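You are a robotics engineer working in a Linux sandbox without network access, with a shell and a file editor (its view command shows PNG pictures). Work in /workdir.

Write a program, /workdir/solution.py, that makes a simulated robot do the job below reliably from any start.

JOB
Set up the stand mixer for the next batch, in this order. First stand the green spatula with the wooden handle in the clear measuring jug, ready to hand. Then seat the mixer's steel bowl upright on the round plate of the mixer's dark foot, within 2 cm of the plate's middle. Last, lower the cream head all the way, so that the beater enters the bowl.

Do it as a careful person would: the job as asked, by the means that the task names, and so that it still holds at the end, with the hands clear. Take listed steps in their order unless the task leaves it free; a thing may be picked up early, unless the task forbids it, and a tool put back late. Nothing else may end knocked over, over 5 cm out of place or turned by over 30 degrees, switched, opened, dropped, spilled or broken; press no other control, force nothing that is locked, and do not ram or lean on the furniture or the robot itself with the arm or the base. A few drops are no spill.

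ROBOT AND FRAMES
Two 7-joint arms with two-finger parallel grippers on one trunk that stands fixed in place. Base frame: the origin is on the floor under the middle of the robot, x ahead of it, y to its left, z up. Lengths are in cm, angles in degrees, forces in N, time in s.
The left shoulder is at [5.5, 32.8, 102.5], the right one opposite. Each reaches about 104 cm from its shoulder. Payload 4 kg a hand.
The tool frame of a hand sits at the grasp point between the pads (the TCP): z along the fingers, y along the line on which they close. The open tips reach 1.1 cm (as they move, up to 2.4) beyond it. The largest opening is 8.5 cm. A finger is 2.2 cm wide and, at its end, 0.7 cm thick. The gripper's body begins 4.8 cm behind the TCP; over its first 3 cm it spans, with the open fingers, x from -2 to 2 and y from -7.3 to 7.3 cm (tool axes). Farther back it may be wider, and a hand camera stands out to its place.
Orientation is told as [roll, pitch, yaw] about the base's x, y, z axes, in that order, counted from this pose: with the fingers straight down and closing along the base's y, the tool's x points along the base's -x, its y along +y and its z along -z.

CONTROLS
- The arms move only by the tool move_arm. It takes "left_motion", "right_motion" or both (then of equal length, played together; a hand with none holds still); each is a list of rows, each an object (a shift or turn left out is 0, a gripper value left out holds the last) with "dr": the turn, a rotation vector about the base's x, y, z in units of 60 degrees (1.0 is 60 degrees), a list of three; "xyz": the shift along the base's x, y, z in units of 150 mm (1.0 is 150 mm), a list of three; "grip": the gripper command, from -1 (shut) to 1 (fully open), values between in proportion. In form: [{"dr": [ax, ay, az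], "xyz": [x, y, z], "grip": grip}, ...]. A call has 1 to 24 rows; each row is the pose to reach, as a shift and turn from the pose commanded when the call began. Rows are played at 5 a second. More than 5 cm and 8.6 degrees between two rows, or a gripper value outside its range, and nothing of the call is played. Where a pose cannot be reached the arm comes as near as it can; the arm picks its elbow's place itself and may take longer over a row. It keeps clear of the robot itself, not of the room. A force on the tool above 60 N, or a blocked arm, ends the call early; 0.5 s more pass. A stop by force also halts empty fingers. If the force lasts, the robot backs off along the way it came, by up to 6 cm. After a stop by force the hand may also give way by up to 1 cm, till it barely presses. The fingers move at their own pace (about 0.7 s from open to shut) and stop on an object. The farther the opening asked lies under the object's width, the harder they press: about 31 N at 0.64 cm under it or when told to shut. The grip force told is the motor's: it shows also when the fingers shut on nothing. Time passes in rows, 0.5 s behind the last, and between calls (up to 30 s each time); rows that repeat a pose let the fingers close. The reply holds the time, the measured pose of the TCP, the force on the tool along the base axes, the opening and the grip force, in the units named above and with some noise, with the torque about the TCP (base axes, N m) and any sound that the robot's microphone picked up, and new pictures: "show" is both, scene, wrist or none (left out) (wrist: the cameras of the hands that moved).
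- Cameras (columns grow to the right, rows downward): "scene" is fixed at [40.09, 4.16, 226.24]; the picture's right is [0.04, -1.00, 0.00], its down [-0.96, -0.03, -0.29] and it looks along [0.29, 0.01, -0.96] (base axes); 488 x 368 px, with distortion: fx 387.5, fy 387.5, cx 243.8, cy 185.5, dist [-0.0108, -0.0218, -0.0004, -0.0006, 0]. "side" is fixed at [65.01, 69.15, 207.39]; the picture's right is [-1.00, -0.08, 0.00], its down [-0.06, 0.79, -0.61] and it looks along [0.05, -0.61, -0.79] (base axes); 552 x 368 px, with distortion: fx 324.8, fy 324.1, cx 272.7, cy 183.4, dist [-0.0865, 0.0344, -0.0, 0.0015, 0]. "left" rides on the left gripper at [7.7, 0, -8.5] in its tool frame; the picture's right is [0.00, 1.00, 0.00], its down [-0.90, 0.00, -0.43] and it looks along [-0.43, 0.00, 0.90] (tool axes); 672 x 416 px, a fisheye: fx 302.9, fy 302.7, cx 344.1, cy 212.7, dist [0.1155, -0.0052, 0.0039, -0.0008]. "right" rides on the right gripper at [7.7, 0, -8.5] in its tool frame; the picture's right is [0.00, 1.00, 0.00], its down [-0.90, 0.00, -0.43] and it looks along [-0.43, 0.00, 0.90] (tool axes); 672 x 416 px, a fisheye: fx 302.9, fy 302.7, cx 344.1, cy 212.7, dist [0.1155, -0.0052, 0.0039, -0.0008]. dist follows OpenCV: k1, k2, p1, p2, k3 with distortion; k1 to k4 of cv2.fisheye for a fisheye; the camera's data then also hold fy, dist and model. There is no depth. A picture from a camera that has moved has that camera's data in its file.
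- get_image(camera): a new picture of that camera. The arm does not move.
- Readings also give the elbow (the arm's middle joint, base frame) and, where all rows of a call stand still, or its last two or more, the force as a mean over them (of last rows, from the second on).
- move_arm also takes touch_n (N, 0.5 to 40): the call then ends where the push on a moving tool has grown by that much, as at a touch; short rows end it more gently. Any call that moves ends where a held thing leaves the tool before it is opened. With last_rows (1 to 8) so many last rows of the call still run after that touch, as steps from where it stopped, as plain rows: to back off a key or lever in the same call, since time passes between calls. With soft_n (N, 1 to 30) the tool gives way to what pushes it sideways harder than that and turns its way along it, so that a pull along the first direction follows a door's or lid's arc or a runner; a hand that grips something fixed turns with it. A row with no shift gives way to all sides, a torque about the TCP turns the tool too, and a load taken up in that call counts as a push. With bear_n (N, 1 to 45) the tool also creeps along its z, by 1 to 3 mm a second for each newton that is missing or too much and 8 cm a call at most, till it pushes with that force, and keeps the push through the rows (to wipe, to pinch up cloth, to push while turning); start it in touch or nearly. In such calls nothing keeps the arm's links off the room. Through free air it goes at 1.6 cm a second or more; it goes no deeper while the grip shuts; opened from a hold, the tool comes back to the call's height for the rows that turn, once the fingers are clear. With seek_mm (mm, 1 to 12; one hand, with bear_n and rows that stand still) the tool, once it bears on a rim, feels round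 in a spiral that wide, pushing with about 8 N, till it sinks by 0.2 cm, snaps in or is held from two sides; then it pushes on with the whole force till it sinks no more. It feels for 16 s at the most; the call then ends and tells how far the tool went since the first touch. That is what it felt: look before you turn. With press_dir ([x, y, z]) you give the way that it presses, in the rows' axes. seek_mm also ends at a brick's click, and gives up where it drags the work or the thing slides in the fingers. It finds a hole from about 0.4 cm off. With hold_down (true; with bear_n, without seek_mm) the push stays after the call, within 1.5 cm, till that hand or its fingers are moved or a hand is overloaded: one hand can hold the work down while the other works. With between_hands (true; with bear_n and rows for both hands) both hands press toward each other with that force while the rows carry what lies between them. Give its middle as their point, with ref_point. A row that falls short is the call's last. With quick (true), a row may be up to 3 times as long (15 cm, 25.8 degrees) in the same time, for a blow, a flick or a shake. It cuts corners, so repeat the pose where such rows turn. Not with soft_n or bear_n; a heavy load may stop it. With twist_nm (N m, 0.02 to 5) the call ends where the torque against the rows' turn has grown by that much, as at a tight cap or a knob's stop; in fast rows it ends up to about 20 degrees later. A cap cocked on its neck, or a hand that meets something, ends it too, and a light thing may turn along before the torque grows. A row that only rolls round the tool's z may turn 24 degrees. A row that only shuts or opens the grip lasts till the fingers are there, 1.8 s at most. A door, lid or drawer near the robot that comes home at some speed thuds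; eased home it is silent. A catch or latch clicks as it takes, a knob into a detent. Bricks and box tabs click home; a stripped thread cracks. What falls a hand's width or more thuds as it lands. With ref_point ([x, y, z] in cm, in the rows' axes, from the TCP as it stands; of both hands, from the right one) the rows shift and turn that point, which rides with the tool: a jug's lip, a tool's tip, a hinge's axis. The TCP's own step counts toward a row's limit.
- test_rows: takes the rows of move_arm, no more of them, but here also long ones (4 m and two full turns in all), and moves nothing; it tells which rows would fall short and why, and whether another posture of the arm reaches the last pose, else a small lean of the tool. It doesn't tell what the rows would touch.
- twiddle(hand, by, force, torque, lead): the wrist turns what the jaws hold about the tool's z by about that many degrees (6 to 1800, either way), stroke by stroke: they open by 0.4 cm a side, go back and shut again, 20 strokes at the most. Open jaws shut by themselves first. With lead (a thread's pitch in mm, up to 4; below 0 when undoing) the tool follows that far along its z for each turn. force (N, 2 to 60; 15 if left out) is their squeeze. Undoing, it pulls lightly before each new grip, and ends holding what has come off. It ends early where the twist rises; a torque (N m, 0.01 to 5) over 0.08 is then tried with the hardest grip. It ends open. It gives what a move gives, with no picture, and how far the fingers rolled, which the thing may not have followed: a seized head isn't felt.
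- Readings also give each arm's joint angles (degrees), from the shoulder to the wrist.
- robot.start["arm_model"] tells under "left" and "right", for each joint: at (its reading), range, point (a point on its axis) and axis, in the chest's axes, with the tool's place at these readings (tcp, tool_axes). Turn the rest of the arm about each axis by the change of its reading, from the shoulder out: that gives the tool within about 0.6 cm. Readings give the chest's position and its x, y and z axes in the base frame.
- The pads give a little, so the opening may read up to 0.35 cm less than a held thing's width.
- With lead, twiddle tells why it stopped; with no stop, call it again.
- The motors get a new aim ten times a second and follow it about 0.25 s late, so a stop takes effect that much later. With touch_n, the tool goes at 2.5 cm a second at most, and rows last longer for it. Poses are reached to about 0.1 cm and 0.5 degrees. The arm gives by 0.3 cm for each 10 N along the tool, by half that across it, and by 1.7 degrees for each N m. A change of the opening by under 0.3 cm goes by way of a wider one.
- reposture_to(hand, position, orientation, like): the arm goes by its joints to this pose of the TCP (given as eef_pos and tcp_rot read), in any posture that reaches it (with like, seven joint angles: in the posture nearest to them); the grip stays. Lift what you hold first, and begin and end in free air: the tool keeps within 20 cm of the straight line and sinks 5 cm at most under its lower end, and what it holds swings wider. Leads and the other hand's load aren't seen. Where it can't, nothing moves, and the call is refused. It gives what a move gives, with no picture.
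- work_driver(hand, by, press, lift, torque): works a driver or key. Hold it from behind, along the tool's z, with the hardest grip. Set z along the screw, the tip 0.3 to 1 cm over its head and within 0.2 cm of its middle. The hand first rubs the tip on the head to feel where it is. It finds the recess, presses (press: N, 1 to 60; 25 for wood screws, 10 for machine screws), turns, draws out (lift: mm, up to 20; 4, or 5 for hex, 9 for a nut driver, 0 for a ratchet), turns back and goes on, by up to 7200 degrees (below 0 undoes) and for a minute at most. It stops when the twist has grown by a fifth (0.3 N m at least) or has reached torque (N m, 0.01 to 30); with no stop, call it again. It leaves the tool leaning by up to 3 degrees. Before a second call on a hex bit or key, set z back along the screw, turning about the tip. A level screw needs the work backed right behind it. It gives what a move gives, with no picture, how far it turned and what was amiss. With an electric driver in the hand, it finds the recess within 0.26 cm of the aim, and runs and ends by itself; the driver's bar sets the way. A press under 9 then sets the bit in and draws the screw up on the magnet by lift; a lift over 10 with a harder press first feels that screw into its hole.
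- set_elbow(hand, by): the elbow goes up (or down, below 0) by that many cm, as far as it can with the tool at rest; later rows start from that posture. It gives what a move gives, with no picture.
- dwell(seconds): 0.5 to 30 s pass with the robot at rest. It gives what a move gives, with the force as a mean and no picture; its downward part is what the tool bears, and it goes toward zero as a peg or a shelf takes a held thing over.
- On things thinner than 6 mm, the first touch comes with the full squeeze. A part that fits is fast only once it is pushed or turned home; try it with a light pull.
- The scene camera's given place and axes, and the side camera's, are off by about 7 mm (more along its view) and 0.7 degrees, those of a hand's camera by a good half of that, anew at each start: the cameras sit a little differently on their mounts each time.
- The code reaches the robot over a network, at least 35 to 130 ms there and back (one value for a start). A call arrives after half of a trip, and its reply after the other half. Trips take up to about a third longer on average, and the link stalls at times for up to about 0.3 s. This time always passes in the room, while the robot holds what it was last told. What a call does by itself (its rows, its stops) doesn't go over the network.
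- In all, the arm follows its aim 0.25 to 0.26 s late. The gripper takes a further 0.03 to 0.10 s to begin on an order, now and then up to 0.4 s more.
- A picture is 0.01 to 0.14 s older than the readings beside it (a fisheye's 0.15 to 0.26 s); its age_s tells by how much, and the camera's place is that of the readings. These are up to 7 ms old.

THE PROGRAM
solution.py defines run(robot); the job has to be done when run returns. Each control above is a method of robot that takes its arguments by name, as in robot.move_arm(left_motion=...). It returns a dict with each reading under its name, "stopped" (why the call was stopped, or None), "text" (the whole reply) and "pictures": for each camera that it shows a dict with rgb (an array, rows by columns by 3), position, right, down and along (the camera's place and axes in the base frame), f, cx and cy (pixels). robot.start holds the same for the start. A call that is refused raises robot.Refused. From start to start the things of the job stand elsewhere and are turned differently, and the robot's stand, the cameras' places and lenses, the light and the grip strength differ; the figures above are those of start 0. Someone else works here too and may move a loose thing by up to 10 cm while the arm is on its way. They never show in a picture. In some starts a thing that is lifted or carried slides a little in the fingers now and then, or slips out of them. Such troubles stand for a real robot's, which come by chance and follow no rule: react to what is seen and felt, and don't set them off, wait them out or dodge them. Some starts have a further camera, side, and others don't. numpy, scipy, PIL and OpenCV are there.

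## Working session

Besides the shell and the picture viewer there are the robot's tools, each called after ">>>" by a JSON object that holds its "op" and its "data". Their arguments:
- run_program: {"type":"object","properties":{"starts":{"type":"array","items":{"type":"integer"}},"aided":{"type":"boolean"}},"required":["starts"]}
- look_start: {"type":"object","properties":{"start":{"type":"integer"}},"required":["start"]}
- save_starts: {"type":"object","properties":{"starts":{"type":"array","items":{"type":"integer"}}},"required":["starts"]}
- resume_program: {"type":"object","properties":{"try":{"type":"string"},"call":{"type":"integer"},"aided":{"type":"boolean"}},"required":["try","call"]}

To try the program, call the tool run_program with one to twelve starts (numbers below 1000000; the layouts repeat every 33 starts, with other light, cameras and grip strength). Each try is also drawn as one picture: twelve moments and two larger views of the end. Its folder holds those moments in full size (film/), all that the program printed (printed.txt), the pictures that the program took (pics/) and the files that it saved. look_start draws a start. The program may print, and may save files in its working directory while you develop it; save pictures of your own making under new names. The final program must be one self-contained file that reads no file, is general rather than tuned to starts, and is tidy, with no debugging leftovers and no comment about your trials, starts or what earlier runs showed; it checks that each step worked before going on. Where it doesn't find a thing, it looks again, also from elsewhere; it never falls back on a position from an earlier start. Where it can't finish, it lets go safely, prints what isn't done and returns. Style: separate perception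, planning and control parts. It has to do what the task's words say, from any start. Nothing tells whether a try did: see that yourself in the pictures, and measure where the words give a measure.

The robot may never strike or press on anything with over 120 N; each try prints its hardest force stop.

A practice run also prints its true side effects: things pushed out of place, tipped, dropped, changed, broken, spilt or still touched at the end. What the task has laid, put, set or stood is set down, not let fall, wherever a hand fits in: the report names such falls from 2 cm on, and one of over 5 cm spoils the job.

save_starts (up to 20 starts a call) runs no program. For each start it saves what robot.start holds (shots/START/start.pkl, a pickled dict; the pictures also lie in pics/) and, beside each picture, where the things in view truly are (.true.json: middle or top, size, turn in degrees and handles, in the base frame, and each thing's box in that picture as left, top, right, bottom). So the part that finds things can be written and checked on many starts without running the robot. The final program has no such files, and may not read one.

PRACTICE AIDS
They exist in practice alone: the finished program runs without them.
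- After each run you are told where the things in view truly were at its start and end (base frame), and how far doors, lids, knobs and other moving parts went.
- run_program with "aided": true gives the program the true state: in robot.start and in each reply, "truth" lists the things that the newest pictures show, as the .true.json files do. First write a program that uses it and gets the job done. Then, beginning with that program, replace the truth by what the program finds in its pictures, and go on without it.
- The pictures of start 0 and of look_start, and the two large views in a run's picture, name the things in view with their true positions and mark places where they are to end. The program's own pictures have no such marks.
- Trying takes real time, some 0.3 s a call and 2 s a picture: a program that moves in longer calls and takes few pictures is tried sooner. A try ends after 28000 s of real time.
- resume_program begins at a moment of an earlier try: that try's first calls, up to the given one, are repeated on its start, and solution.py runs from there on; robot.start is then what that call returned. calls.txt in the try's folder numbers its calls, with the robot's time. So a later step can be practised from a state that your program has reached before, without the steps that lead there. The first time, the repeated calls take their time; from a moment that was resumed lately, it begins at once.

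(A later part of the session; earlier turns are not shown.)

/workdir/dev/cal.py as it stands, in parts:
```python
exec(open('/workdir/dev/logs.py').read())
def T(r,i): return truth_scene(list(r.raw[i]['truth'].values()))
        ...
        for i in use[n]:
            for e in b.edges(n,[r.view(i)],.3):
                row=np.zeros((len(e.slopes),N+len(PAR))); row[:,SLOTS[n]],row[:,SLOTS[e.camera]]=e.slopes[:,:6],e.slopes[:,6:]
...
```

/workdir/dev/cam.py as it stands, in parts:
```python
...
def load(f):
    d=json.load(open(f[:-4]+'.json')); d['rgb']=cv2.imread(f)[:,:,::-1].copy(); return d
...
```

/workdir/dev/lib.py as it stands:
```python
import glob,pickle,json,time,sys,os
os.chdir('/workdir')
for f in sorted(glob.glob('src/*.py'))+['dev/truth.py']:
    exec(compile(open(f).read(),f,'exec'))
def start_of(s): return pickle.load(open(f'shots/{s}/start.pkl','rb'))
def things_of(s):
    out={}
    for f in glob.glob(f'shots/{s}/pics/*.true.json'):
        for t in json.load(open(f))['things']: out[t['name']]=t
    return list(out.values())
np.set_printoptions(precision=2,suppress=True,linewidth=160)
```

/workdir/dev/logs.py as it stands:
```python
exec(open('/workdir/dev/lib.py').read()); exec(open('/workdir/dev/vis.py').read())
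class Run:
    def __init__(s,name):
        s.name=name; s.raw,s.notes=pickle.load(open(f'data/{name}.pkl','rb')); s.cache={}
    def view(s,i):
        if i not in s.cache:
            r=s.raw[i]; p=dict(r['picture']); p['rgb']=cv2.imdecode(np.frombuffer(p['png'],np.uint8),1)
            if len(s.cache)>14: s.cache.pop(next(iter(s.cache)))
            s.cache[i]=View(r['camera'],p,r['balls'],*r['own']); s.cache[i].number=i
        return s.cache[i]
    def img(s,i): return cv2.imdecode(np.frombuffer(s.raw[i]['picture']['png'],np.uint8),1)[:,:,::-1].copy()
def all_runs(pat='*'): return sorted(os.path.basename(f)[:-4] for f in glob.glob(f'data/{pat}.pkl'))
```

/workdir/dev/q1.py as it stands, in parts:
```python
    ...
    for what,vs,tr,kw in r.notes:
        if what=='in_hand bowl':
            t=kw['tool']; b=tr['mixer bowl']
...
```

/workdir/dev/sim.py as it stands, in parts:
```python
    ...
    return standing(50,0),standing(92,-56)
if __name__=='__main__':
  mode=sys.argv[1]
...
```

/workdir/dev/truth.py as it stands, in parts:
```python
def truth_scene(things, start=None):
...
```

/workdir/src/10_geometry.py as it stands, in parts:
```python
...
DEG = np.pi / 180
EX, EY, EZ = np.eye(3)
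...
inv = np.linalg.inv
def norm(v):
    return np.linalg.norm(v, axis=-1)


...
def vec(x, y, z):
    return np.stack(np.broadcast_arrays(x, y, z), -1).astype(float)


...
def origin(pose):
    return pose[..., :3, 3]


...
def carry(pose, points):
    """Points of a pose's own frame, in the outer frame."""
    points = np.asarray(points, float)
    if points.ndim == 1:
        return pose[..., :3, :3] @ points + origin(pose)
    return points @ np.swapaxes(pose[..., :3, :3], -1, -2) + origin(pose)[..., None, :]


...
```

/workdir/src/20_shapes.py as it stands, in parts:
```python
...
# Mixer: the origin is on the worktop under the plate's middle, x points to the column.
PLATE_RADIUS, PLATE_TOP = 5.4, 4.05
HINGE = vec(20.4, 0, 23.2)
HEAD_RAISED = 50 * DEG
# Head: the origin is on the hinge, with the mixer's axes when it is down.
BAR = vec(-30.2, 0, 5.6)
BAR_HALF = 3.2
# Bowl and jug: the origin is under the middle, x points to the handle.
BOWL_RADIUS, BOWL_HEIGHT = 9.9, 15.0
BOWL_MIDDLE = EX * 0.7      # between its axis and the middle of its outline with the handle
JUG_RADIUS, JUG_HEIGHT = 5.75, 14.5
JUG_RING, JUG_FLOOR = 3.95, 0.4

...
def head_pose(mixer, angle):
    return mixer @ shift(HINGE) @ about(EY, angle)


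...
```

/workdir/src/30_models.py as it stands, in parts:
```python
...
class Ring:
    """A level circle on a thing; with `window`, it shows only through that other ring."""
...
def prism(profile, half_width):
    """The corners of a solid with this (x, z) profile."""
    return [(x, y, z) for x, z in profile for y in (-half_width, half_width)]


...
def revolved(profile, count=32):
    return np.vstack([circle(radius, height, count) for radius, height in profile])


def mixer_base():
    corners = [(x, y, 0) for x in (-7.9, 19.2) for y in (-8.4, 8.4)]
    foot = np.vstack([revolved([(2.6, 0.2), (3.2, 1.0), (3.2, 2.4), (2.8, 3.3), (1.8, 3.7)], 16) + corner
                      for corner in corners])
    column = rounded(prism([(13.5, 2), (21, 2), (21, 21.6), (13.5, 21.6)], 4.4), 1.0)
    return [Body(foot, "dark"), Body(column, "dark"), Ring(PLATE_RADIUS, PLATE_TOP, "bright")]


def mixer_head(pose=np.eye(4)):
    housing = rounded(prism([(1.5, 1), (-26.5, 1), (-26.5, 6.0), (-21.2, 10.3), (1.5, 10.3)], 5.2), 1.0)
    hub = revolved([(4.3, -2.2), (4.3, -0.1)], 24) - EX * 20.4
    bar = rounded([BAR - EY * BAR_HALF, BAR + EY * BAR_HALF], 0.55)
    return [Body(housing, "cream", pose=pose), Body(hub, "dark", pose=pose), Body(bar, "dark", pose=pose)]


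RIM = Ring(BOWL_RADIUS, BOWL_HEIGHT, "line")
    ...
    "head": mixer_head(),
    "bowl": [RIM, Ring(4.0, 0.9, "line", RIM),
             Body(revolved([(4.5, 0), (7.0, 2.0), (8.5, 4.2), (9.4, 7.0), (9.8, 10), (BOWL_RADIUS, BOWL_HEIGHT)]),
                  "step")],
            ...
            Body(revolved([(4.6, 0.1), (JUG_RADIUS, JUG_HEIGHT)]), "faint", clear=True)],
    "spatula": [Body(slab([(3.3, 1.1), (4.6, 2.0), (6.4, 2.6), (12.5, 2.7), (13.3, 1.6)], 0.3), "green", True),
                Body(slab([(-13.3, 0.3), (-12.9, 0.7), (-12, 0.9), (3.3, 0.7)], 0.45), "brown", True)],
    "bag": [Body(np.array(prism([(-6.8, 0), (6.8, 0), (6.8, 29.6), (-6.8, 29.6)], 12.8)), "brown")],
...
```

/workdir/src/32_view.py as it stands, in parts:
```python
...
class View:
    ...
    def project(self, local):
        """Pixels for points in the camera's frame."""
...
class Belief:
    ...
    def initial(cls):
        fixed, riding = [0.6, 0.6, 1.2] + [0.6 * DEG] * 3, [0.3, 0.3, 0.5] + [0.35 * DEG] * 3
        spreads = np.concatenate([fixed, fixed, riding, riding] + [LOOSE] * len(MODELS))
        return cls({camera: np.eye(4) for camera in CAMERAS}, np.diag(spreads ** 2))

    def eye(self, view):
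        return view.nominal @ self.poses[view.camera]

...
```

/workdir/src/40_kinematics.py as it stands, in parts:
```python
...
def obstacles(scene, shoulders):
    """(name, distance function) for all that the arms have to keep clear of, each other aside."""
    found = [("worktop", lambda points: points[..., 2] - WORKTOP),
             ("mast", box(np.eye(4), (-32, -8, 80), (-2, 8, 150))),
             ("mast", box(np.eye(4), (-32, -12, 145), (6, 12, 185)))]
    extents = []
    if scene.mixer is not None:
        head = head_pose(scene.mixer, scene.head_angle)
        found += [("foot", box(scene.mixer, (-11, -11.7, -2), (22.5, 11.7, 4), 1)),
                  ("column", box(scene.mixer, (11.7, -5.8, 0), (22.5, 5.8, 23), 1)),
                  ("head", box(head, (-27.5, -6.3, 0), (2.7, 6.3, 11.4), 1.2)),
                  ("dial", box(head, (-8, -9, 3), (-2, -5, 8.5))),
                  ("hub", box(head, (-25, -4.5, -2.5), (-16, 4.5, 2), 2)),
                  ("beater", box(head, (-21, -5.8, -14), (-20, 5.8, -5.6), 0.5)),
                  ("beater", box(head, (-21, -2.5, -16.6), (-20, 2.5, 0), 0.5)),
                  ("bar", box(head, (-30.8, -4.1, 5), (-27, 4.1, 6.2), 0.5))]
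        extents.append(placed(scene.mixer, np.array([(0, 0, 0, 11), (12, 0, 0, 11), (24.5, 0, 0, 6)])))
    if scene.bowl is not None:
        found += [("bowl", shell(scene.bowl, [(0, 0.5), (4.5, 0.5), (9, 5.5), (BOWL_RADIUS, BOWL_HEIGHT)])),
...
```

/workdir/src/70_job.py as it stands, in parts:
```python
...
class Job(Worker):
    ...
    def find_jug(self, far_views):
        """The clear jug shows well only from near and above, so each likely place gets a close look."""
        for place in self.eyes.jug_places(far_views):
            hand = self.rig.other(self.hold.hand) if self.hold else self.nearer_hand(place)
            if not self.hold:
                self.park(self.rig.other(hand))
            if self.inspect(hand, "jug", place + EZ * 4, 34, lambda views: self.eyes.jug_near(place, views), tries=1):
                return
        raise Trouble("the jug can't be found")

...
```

```bash
cd /workdir; python3 - <<'EOF'
p='src/30_models.py'; s=open(p).read()
s=s.replace("for x in (-7.9, 19.2) for y in (-8.4, 8.4)","for x in (-7.4, 20.2) for y in (-8.9, 8.9)")
s=s.replace("[(13.5, 2), (21, 2), (21, 21.6), (13.5, 21.6)], 4.4)","[(13.6, 2), (21.1, 2), (21.1, 21.8), (13.6, 21.8)], 4.4)")
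s=s.replace("(-26.5, 6.0), (-21.2, 10.3), (1.5, 10.3)]","(-26.6, 6.3), (-21.2, 10.7), (1.4, 10.7)]").replace("prism([(1.5, 1), (-26.5, 1)","prism([(1.4, 1), (-26.6, 1)")
s=s.replace("revolved([(4.3, -2.2), (4.3, -0.1)], 24) - EX * 20.4","revolved([(4.25, -2.3), (4.25, -0.1)], 24) - EX * 20.55")
s=s.replace("BAR + EY * BAR_HALF], 0.55)","BAR + EY * BAR_HALF], 0.5)")
s=s.replace('Ring(4.0, 0.9, "line", RIM)','Ring(4.35, 1.1, "line", RIM)')
s=s.replace("[(3.3, 1.1), (4.6, 2.0), (6.4, 2.6), (12.5, 2.7), (13.3, 1.6)], 0.3)","[(3.0, 1.1), (4.4, 2.0), (6.4, 2.6), (12.5, 2.7), (13.3, 1.6)], 0.2)")
s=s.replace("[(-13.3, 0.3), (-12.9, 0.7), (-12, 0.9), (3.3, 0.7)], 0.45)","[(-13.4, 0.3), (-13.0, 0.7), (-12, 0.9), (2.9, 0.7)], 0.35)")
open(p,'w').write(s)
p='src/20_shapes.py'; s=open(p).read()
s=s.replace("5.4, 4.05","5.45, 4.05").replace("vec(-30.2, 0, 5.6)","vec(-30.2, 0, 5.7)").replace("= 9.9, 15.0","= 9.9, 15.1").replace("5.75, 14.5","5.8, 14.55").replace("3.95, 0.4","4.0, 0.45")
open(p,'w').write(s)
p='src/32_view.py'; s=open(p).read()
s=s.replace("[0.6, 0.6, 1.2] + [0.6 * DEG] * 3, [0.3, 0.3, 0.5] + [0.35 * DEG] * 3","[0.6, 0.6, 1.4] + [0.6 * DEG] * 3, [0.35, 0.35, 0.8] + [0.4 * DEG] * 3")
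open(p,'w').write(s)
EOF
sed -i 's/for e in b.edges(n,\[r.view(i)\],.3)/for e in b.edges(n,[r.view(i)],.45)/' dev/cal.py
OMP_NUM_THREADS=1 python3 dev/cal.py '01*' | grep now; cat > dev/res.py <<'EOF'
exec(open('/workdir/dev/lib.py').read())
RES=pickle.load(open('/tmp/res.pkl','rb'))
def plot(n,k,f,scale,size,centre,minscale=5):
    im=np.zeros(size[::-1]+(3,),np.float32)
    for name,nn,i,part,pts,off,w,sc,nrm,sup in RES:
        if nn!=n: continue
        h=np.isin(part,k)&(w>.4)&(sc>minscale)
        for ch,p in((2,pts[h]),(1,pts[h]+off[h,None]*nrm[h])):
            xy=f(p,nrm[h]); px=np.round((xy-centre)*[scale,-scale]+np.array(size)/2).astype(int); ok=((px>=0)&(px<size)).all(1); np.add.at(im[:,:,ch],(px[ok,1],px[ok,0]),1)
    return np.clip(im**.5*130,0,255).astype(np.uint8)
hp=inv(head_pose(np.eye(4),HEAD_RAISED))
ims=[plot('mixer',[0,2],lambda p,n:p[:,:2],16,(640,440),[6.4,0],3),
 plot('mixer',[3,4,5],lambda p,n:carry(hp,p)[:,[0,2]],16,(640,440),[-14,5],3),
 plot('bowl',[0,1,2],lambda p,n:np.c_[norm(p[:,:2]),p[:,2]],26,(640,440),[6,7.5],3),
 plot('spatula',[0,1],lambda p,n:p[:,:2],22,(640,440),[0,0],7)]
cv2.imwrite('dev/t.png',tiles(ims,2))
EOF
python3 dev/res.py
```

```text
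mixer 0 now [-10.6  23.4  12.1   0.2   3.7] add [ 0.27  0.41  0.17 -0.01  0.09] +- [0.01 0.02 0.01 0.02 0.02]
mixer 1 now [12.6 22.1  5.4  1.  22.8] add [ 0.05  0.02 -0.01  0.17  0.07] +- [0.02 0.02 0.01 0.48 0.02]
mixer 2 now [-5.45  5.45  5.45  4.05  4.05] add [-0.15 -0.07  0.01  0.02  0.  ] +- [0.02 0.02 0.01 0.01 0.5 ]
mixer 3 now [-27.6   2.4   6.2   0.   11.7] add [-0.06  0.01 -0.03 -0.01  0.14] +- [0.03 0.03 0.01 0.02 0.02]
mixer 4 now [-24.8  -16.3    4.25  -2.3   -0.1 ] add [-0.19 -0.1  -0.04 -0.06  0.02] +- [0.03 0.04 0.02 0.02 0.02]
mixer 5 now [-30.7 -29.7   3.7   5.2   6.2] add [ 0.07 -0.04 -0.    0.01  0.04] +- [0.06 0.05 0.06 0.04 0.04]
bowl 0 now [-9.9  9.9  9.9 15.1 15.1] add [0.07 0.04 0.   0.06 0.  ] +- [0.02 0.02 0.01 0.02 0.5 ]
bowl 1 now [-4.35  4.35  4.35  1.1   1.1 ] add [-0.03  0.16  0.05 -0.02  0.  ] +- [0.04 0.04 0.02 0.06 0.5 ]
bowl 2 now [-9.9  9.9  9.9  0.  15.1] add [0.1  0.01 0.01 0.09 0.05] +- [0.02 0.02 0.01 0.02 0.02]
jug 0 now [-4.    4.    4.    0.45  0.45] add [-0.07  0.01  0.06  0.01  0.  ] +- [0.02 0.02 0.01 0.02 0.5 ]
jug 1 now [-5.8   5.8   5.8  14.55 14.55] add [-0.07  0.03  0.05  0.06  0.  ] +- [0.02 0.02 0.01 0.02 0.5 ]
jug 2 now [-5.8   5.8   5.8   0.1  14.55] add [-0.03 -0.04  0.02  0.12  0.13] +- [0.01 0.02 0.01 0.02 0.02]
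spatula 0 now [ 3.  13.3  2.7 -0.2  0.2] add [-0.03 -0.    0.03  0.13  0.05] +- [0.02 0.02 0.   0.02 0.02]
spatula 1 now [-13.4    2.9    0.9   -0.35   0.35] add [-0.13 -0.32 -0.01  0.14  0.16] +- [0.02 0.02 0.   0.02 0.02]Traceback (most recent call last):
  File "/workdir/dev/res.py", line 16, in <module>
    cv2.imwrite('dev/t.png',tiles(ims,2))
                            ^^^^^
NameError: name 'tiles' is not defined. Did you mean: 'time'?
```

View /workdir/dev/t.png

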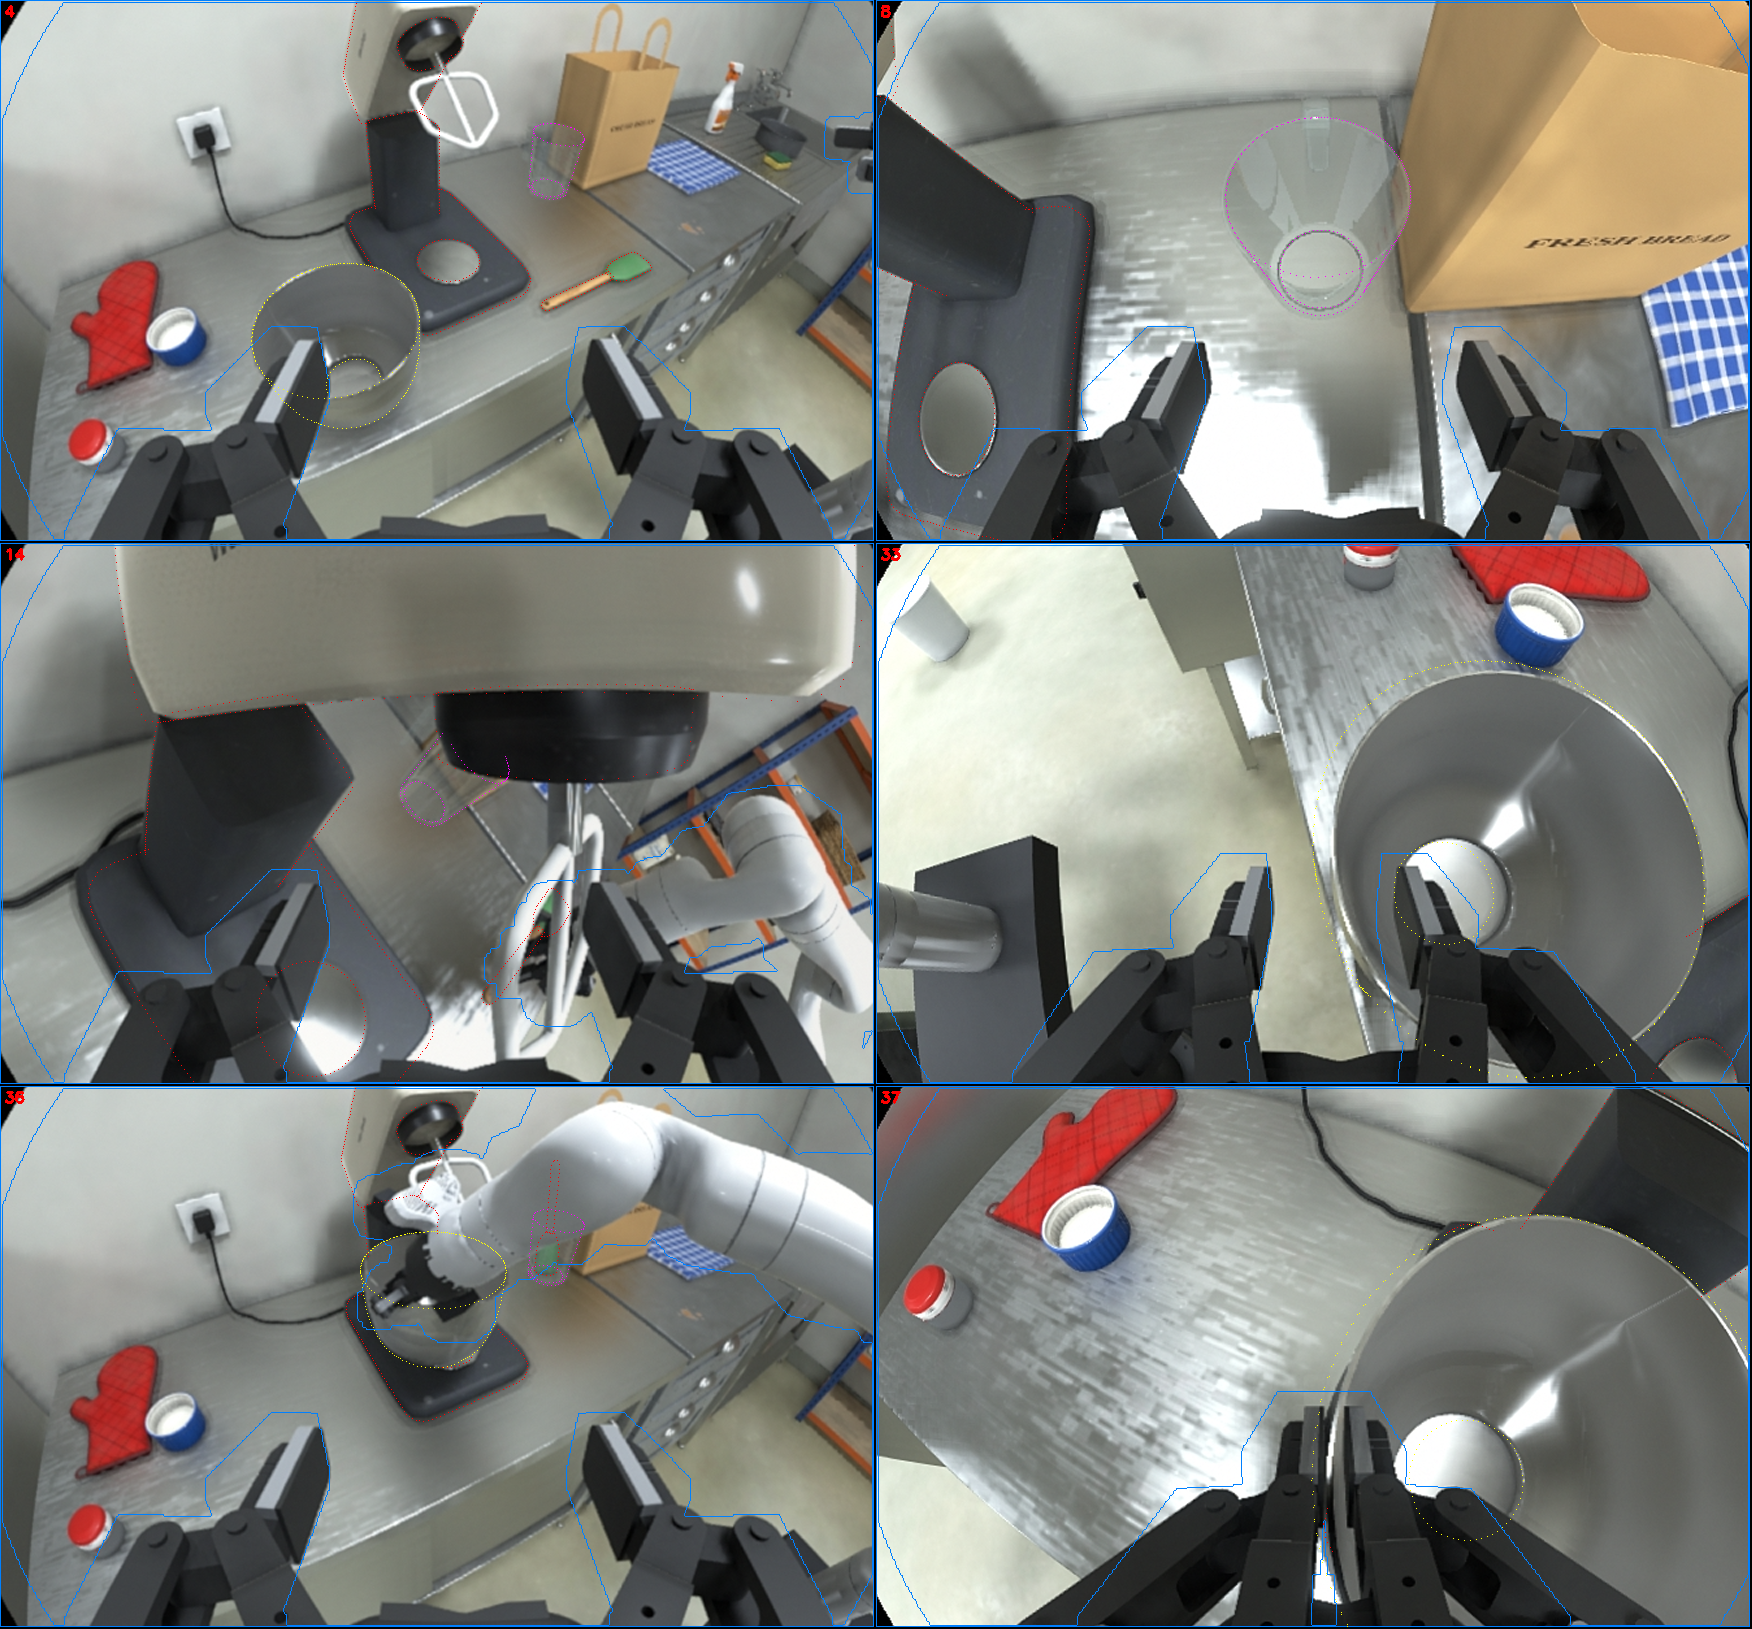

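```bash
cd /workdir; sed -i "1s/lib.py/logs.py/" dev/res.py; python3 dev/res.py
```

```text
(no output)
```

View /workdir/dev/t.png

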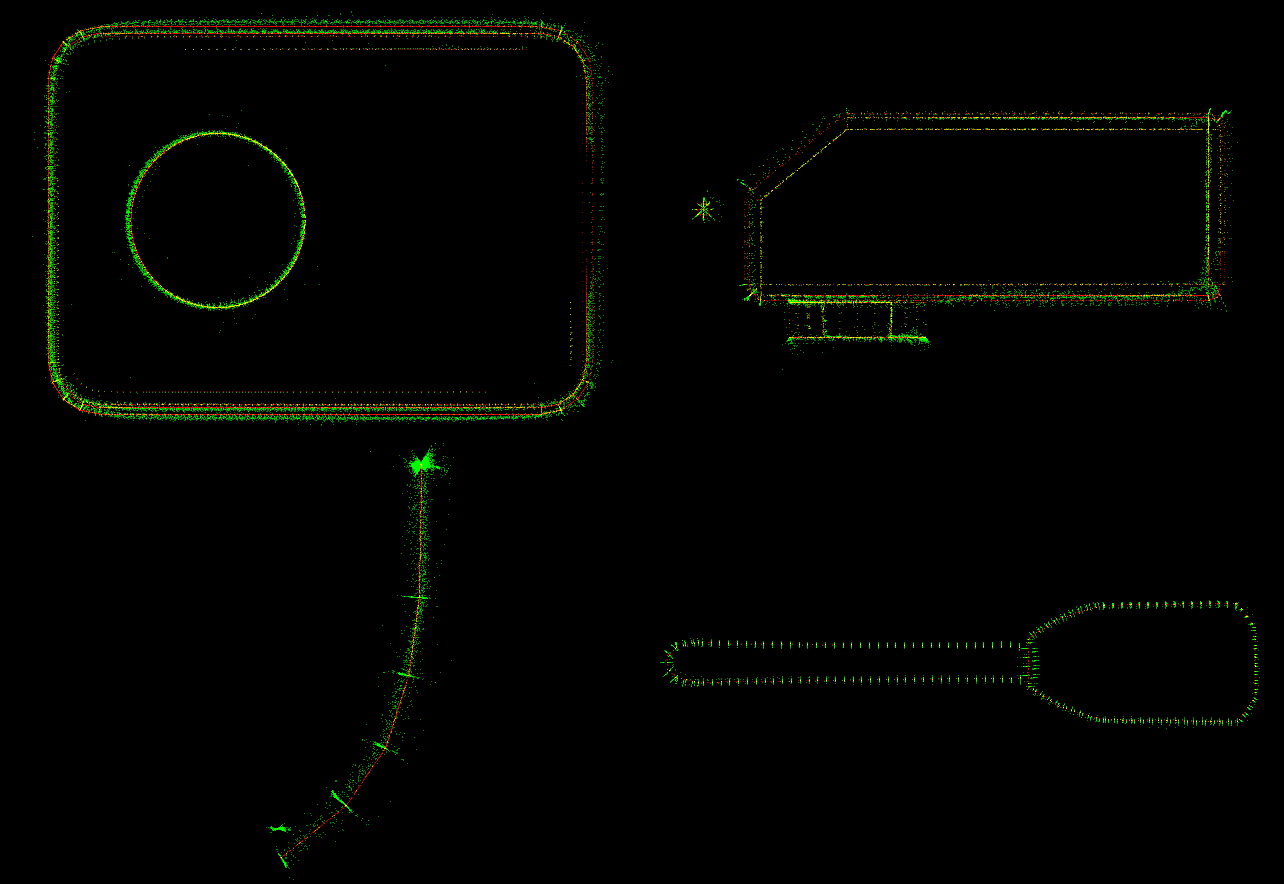

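```bash
cd /workdir; python3 - <<'EOF'
p='src/30_models.py'; s=open(p).read()
s=s.replace("for x in (-7.4, 20.2) for y in (-8.9, 8.9)","for x in (-7.05, 20.8) for y in (-9.1, 9.1)")
s=s.replace("[(13.6, 2), (21.1, 2), (21.1, 21.8), (13.6, 21.8)], 4.4)","[(13.75, 2), (21.2, 2), (21.2, 21.9), (13.75, 21.9)], 4.4)")
s=s.replace("EX * 20.55","EX * 20.65").replace("(-21.2, 10.7), (1.4, 10.7)","(-21.2, 10.85), (1.4, 10.85)")
s=s.replace("[(4.5, 0), (7.0, 2.0), (8.5, 4.2), (9.4, 7.0), (9.8, 10)","[(4.5, 0.1), (6.8, 2.3), (8.35, 4.3), (9.3, 7.0), (9.8, 10)").replace("Ring(4.35, 1.1","Ring(4.4, 1.1")
open(p,'w').write(s)
p='src/20_shapes.py'; s=open(p).read()
s=s.replace("vec(20.4, 0, 23.2)","vec(20.5, 0, 23.2)").replace("5.8, 14.55","5.85, 14.6").replace("4.0, 0.45","4.05, 0.45").replace("5.45, 4.05","5.5, 4.05")
open(p,'w').write(s)
p='src/40_kinematics.py'; s=open(p).read()
s=s.replace("(-11, -11.7, -2), (22.5, 11.7, 4)","(-10.5, -12.3, -2), (24, 12.3, 4)").replace("(11.7, -5.8, 0), (22.5, 5.8, 23)","(12.4, -5.6, 0), (22.5, 5.6, 23)").replace("(2.7, 6.3, 11.4)","(2.7, 6.3, 11.9)").replace("(-27.5, -6.3, 0)","(-27.7, -6.3, 0)")
open(p,'w').write(s)
EOF
cat > dev/crop.py <<'EOF'
exec(open('/workdir/dev/logs.py').read())
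def T(r,i): return truth_scene(list(r.raw[i]['truth'].values()))
def crop(r,i,p,size=16,out=260):
    v=r.view(i); l=carry(inv(v.nominal),p); c=v.project(l); s=out/(size*v.picture['f']/norm(l))
    if l[2]<2 or not(0<c[0]<v.light.shape[1] and 0<c[1]<v.light.shape[0]): return None
    im=cv2.warpAffine(r.img(i),np.array([[s,0,out/2-s*c[0]],[0,s,out/2-s*c[1]]]),(out,out),flags=cv2.INTER_CUBIC); cv2.putText(im,f"{r.name[-7:]} {i} {v.camera}",(2,12),0,.4,(0,0,255),1); return im
if __name__=='__main__':
  ims=[]
  for name in sys.argv[2:]:
    r=Run(name); vs=list(r.notes[1][1])
    if sys.argv[1]=='bowl': vs+=[n[1][0] for n in r.notes if n[0]=='track bowl'][:1]+[n[1][0] for n in r.notes if n[0]=='in_hand bowl'][:1]
    else: vs+=[n[1][0] for n in r.notes if n[0]=='jug_near'][:1]+[n[1][0] for n in r.notes if n[0]=='track jug'][:1]
    for i in vs:
        s=T(r,i); p=carry(s.bowl,vec(7,0,10)) if sys.argv[1]=='bowl' else origin(s.jug)+EZ*7
        im=crop(r,i,p,28 if sys.argv[1]=='bowl' else 26); ims.append(im if im is not None else np.zeros((260,260,3),np.uint8))
  cv2.imwrite('dev/t.png',tiles(ims,6))
EOF
python3 dev/crop.py bowl 011_start8 011_start15 011_start17 011_start20 011_start21
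```

```text
(no output)
```

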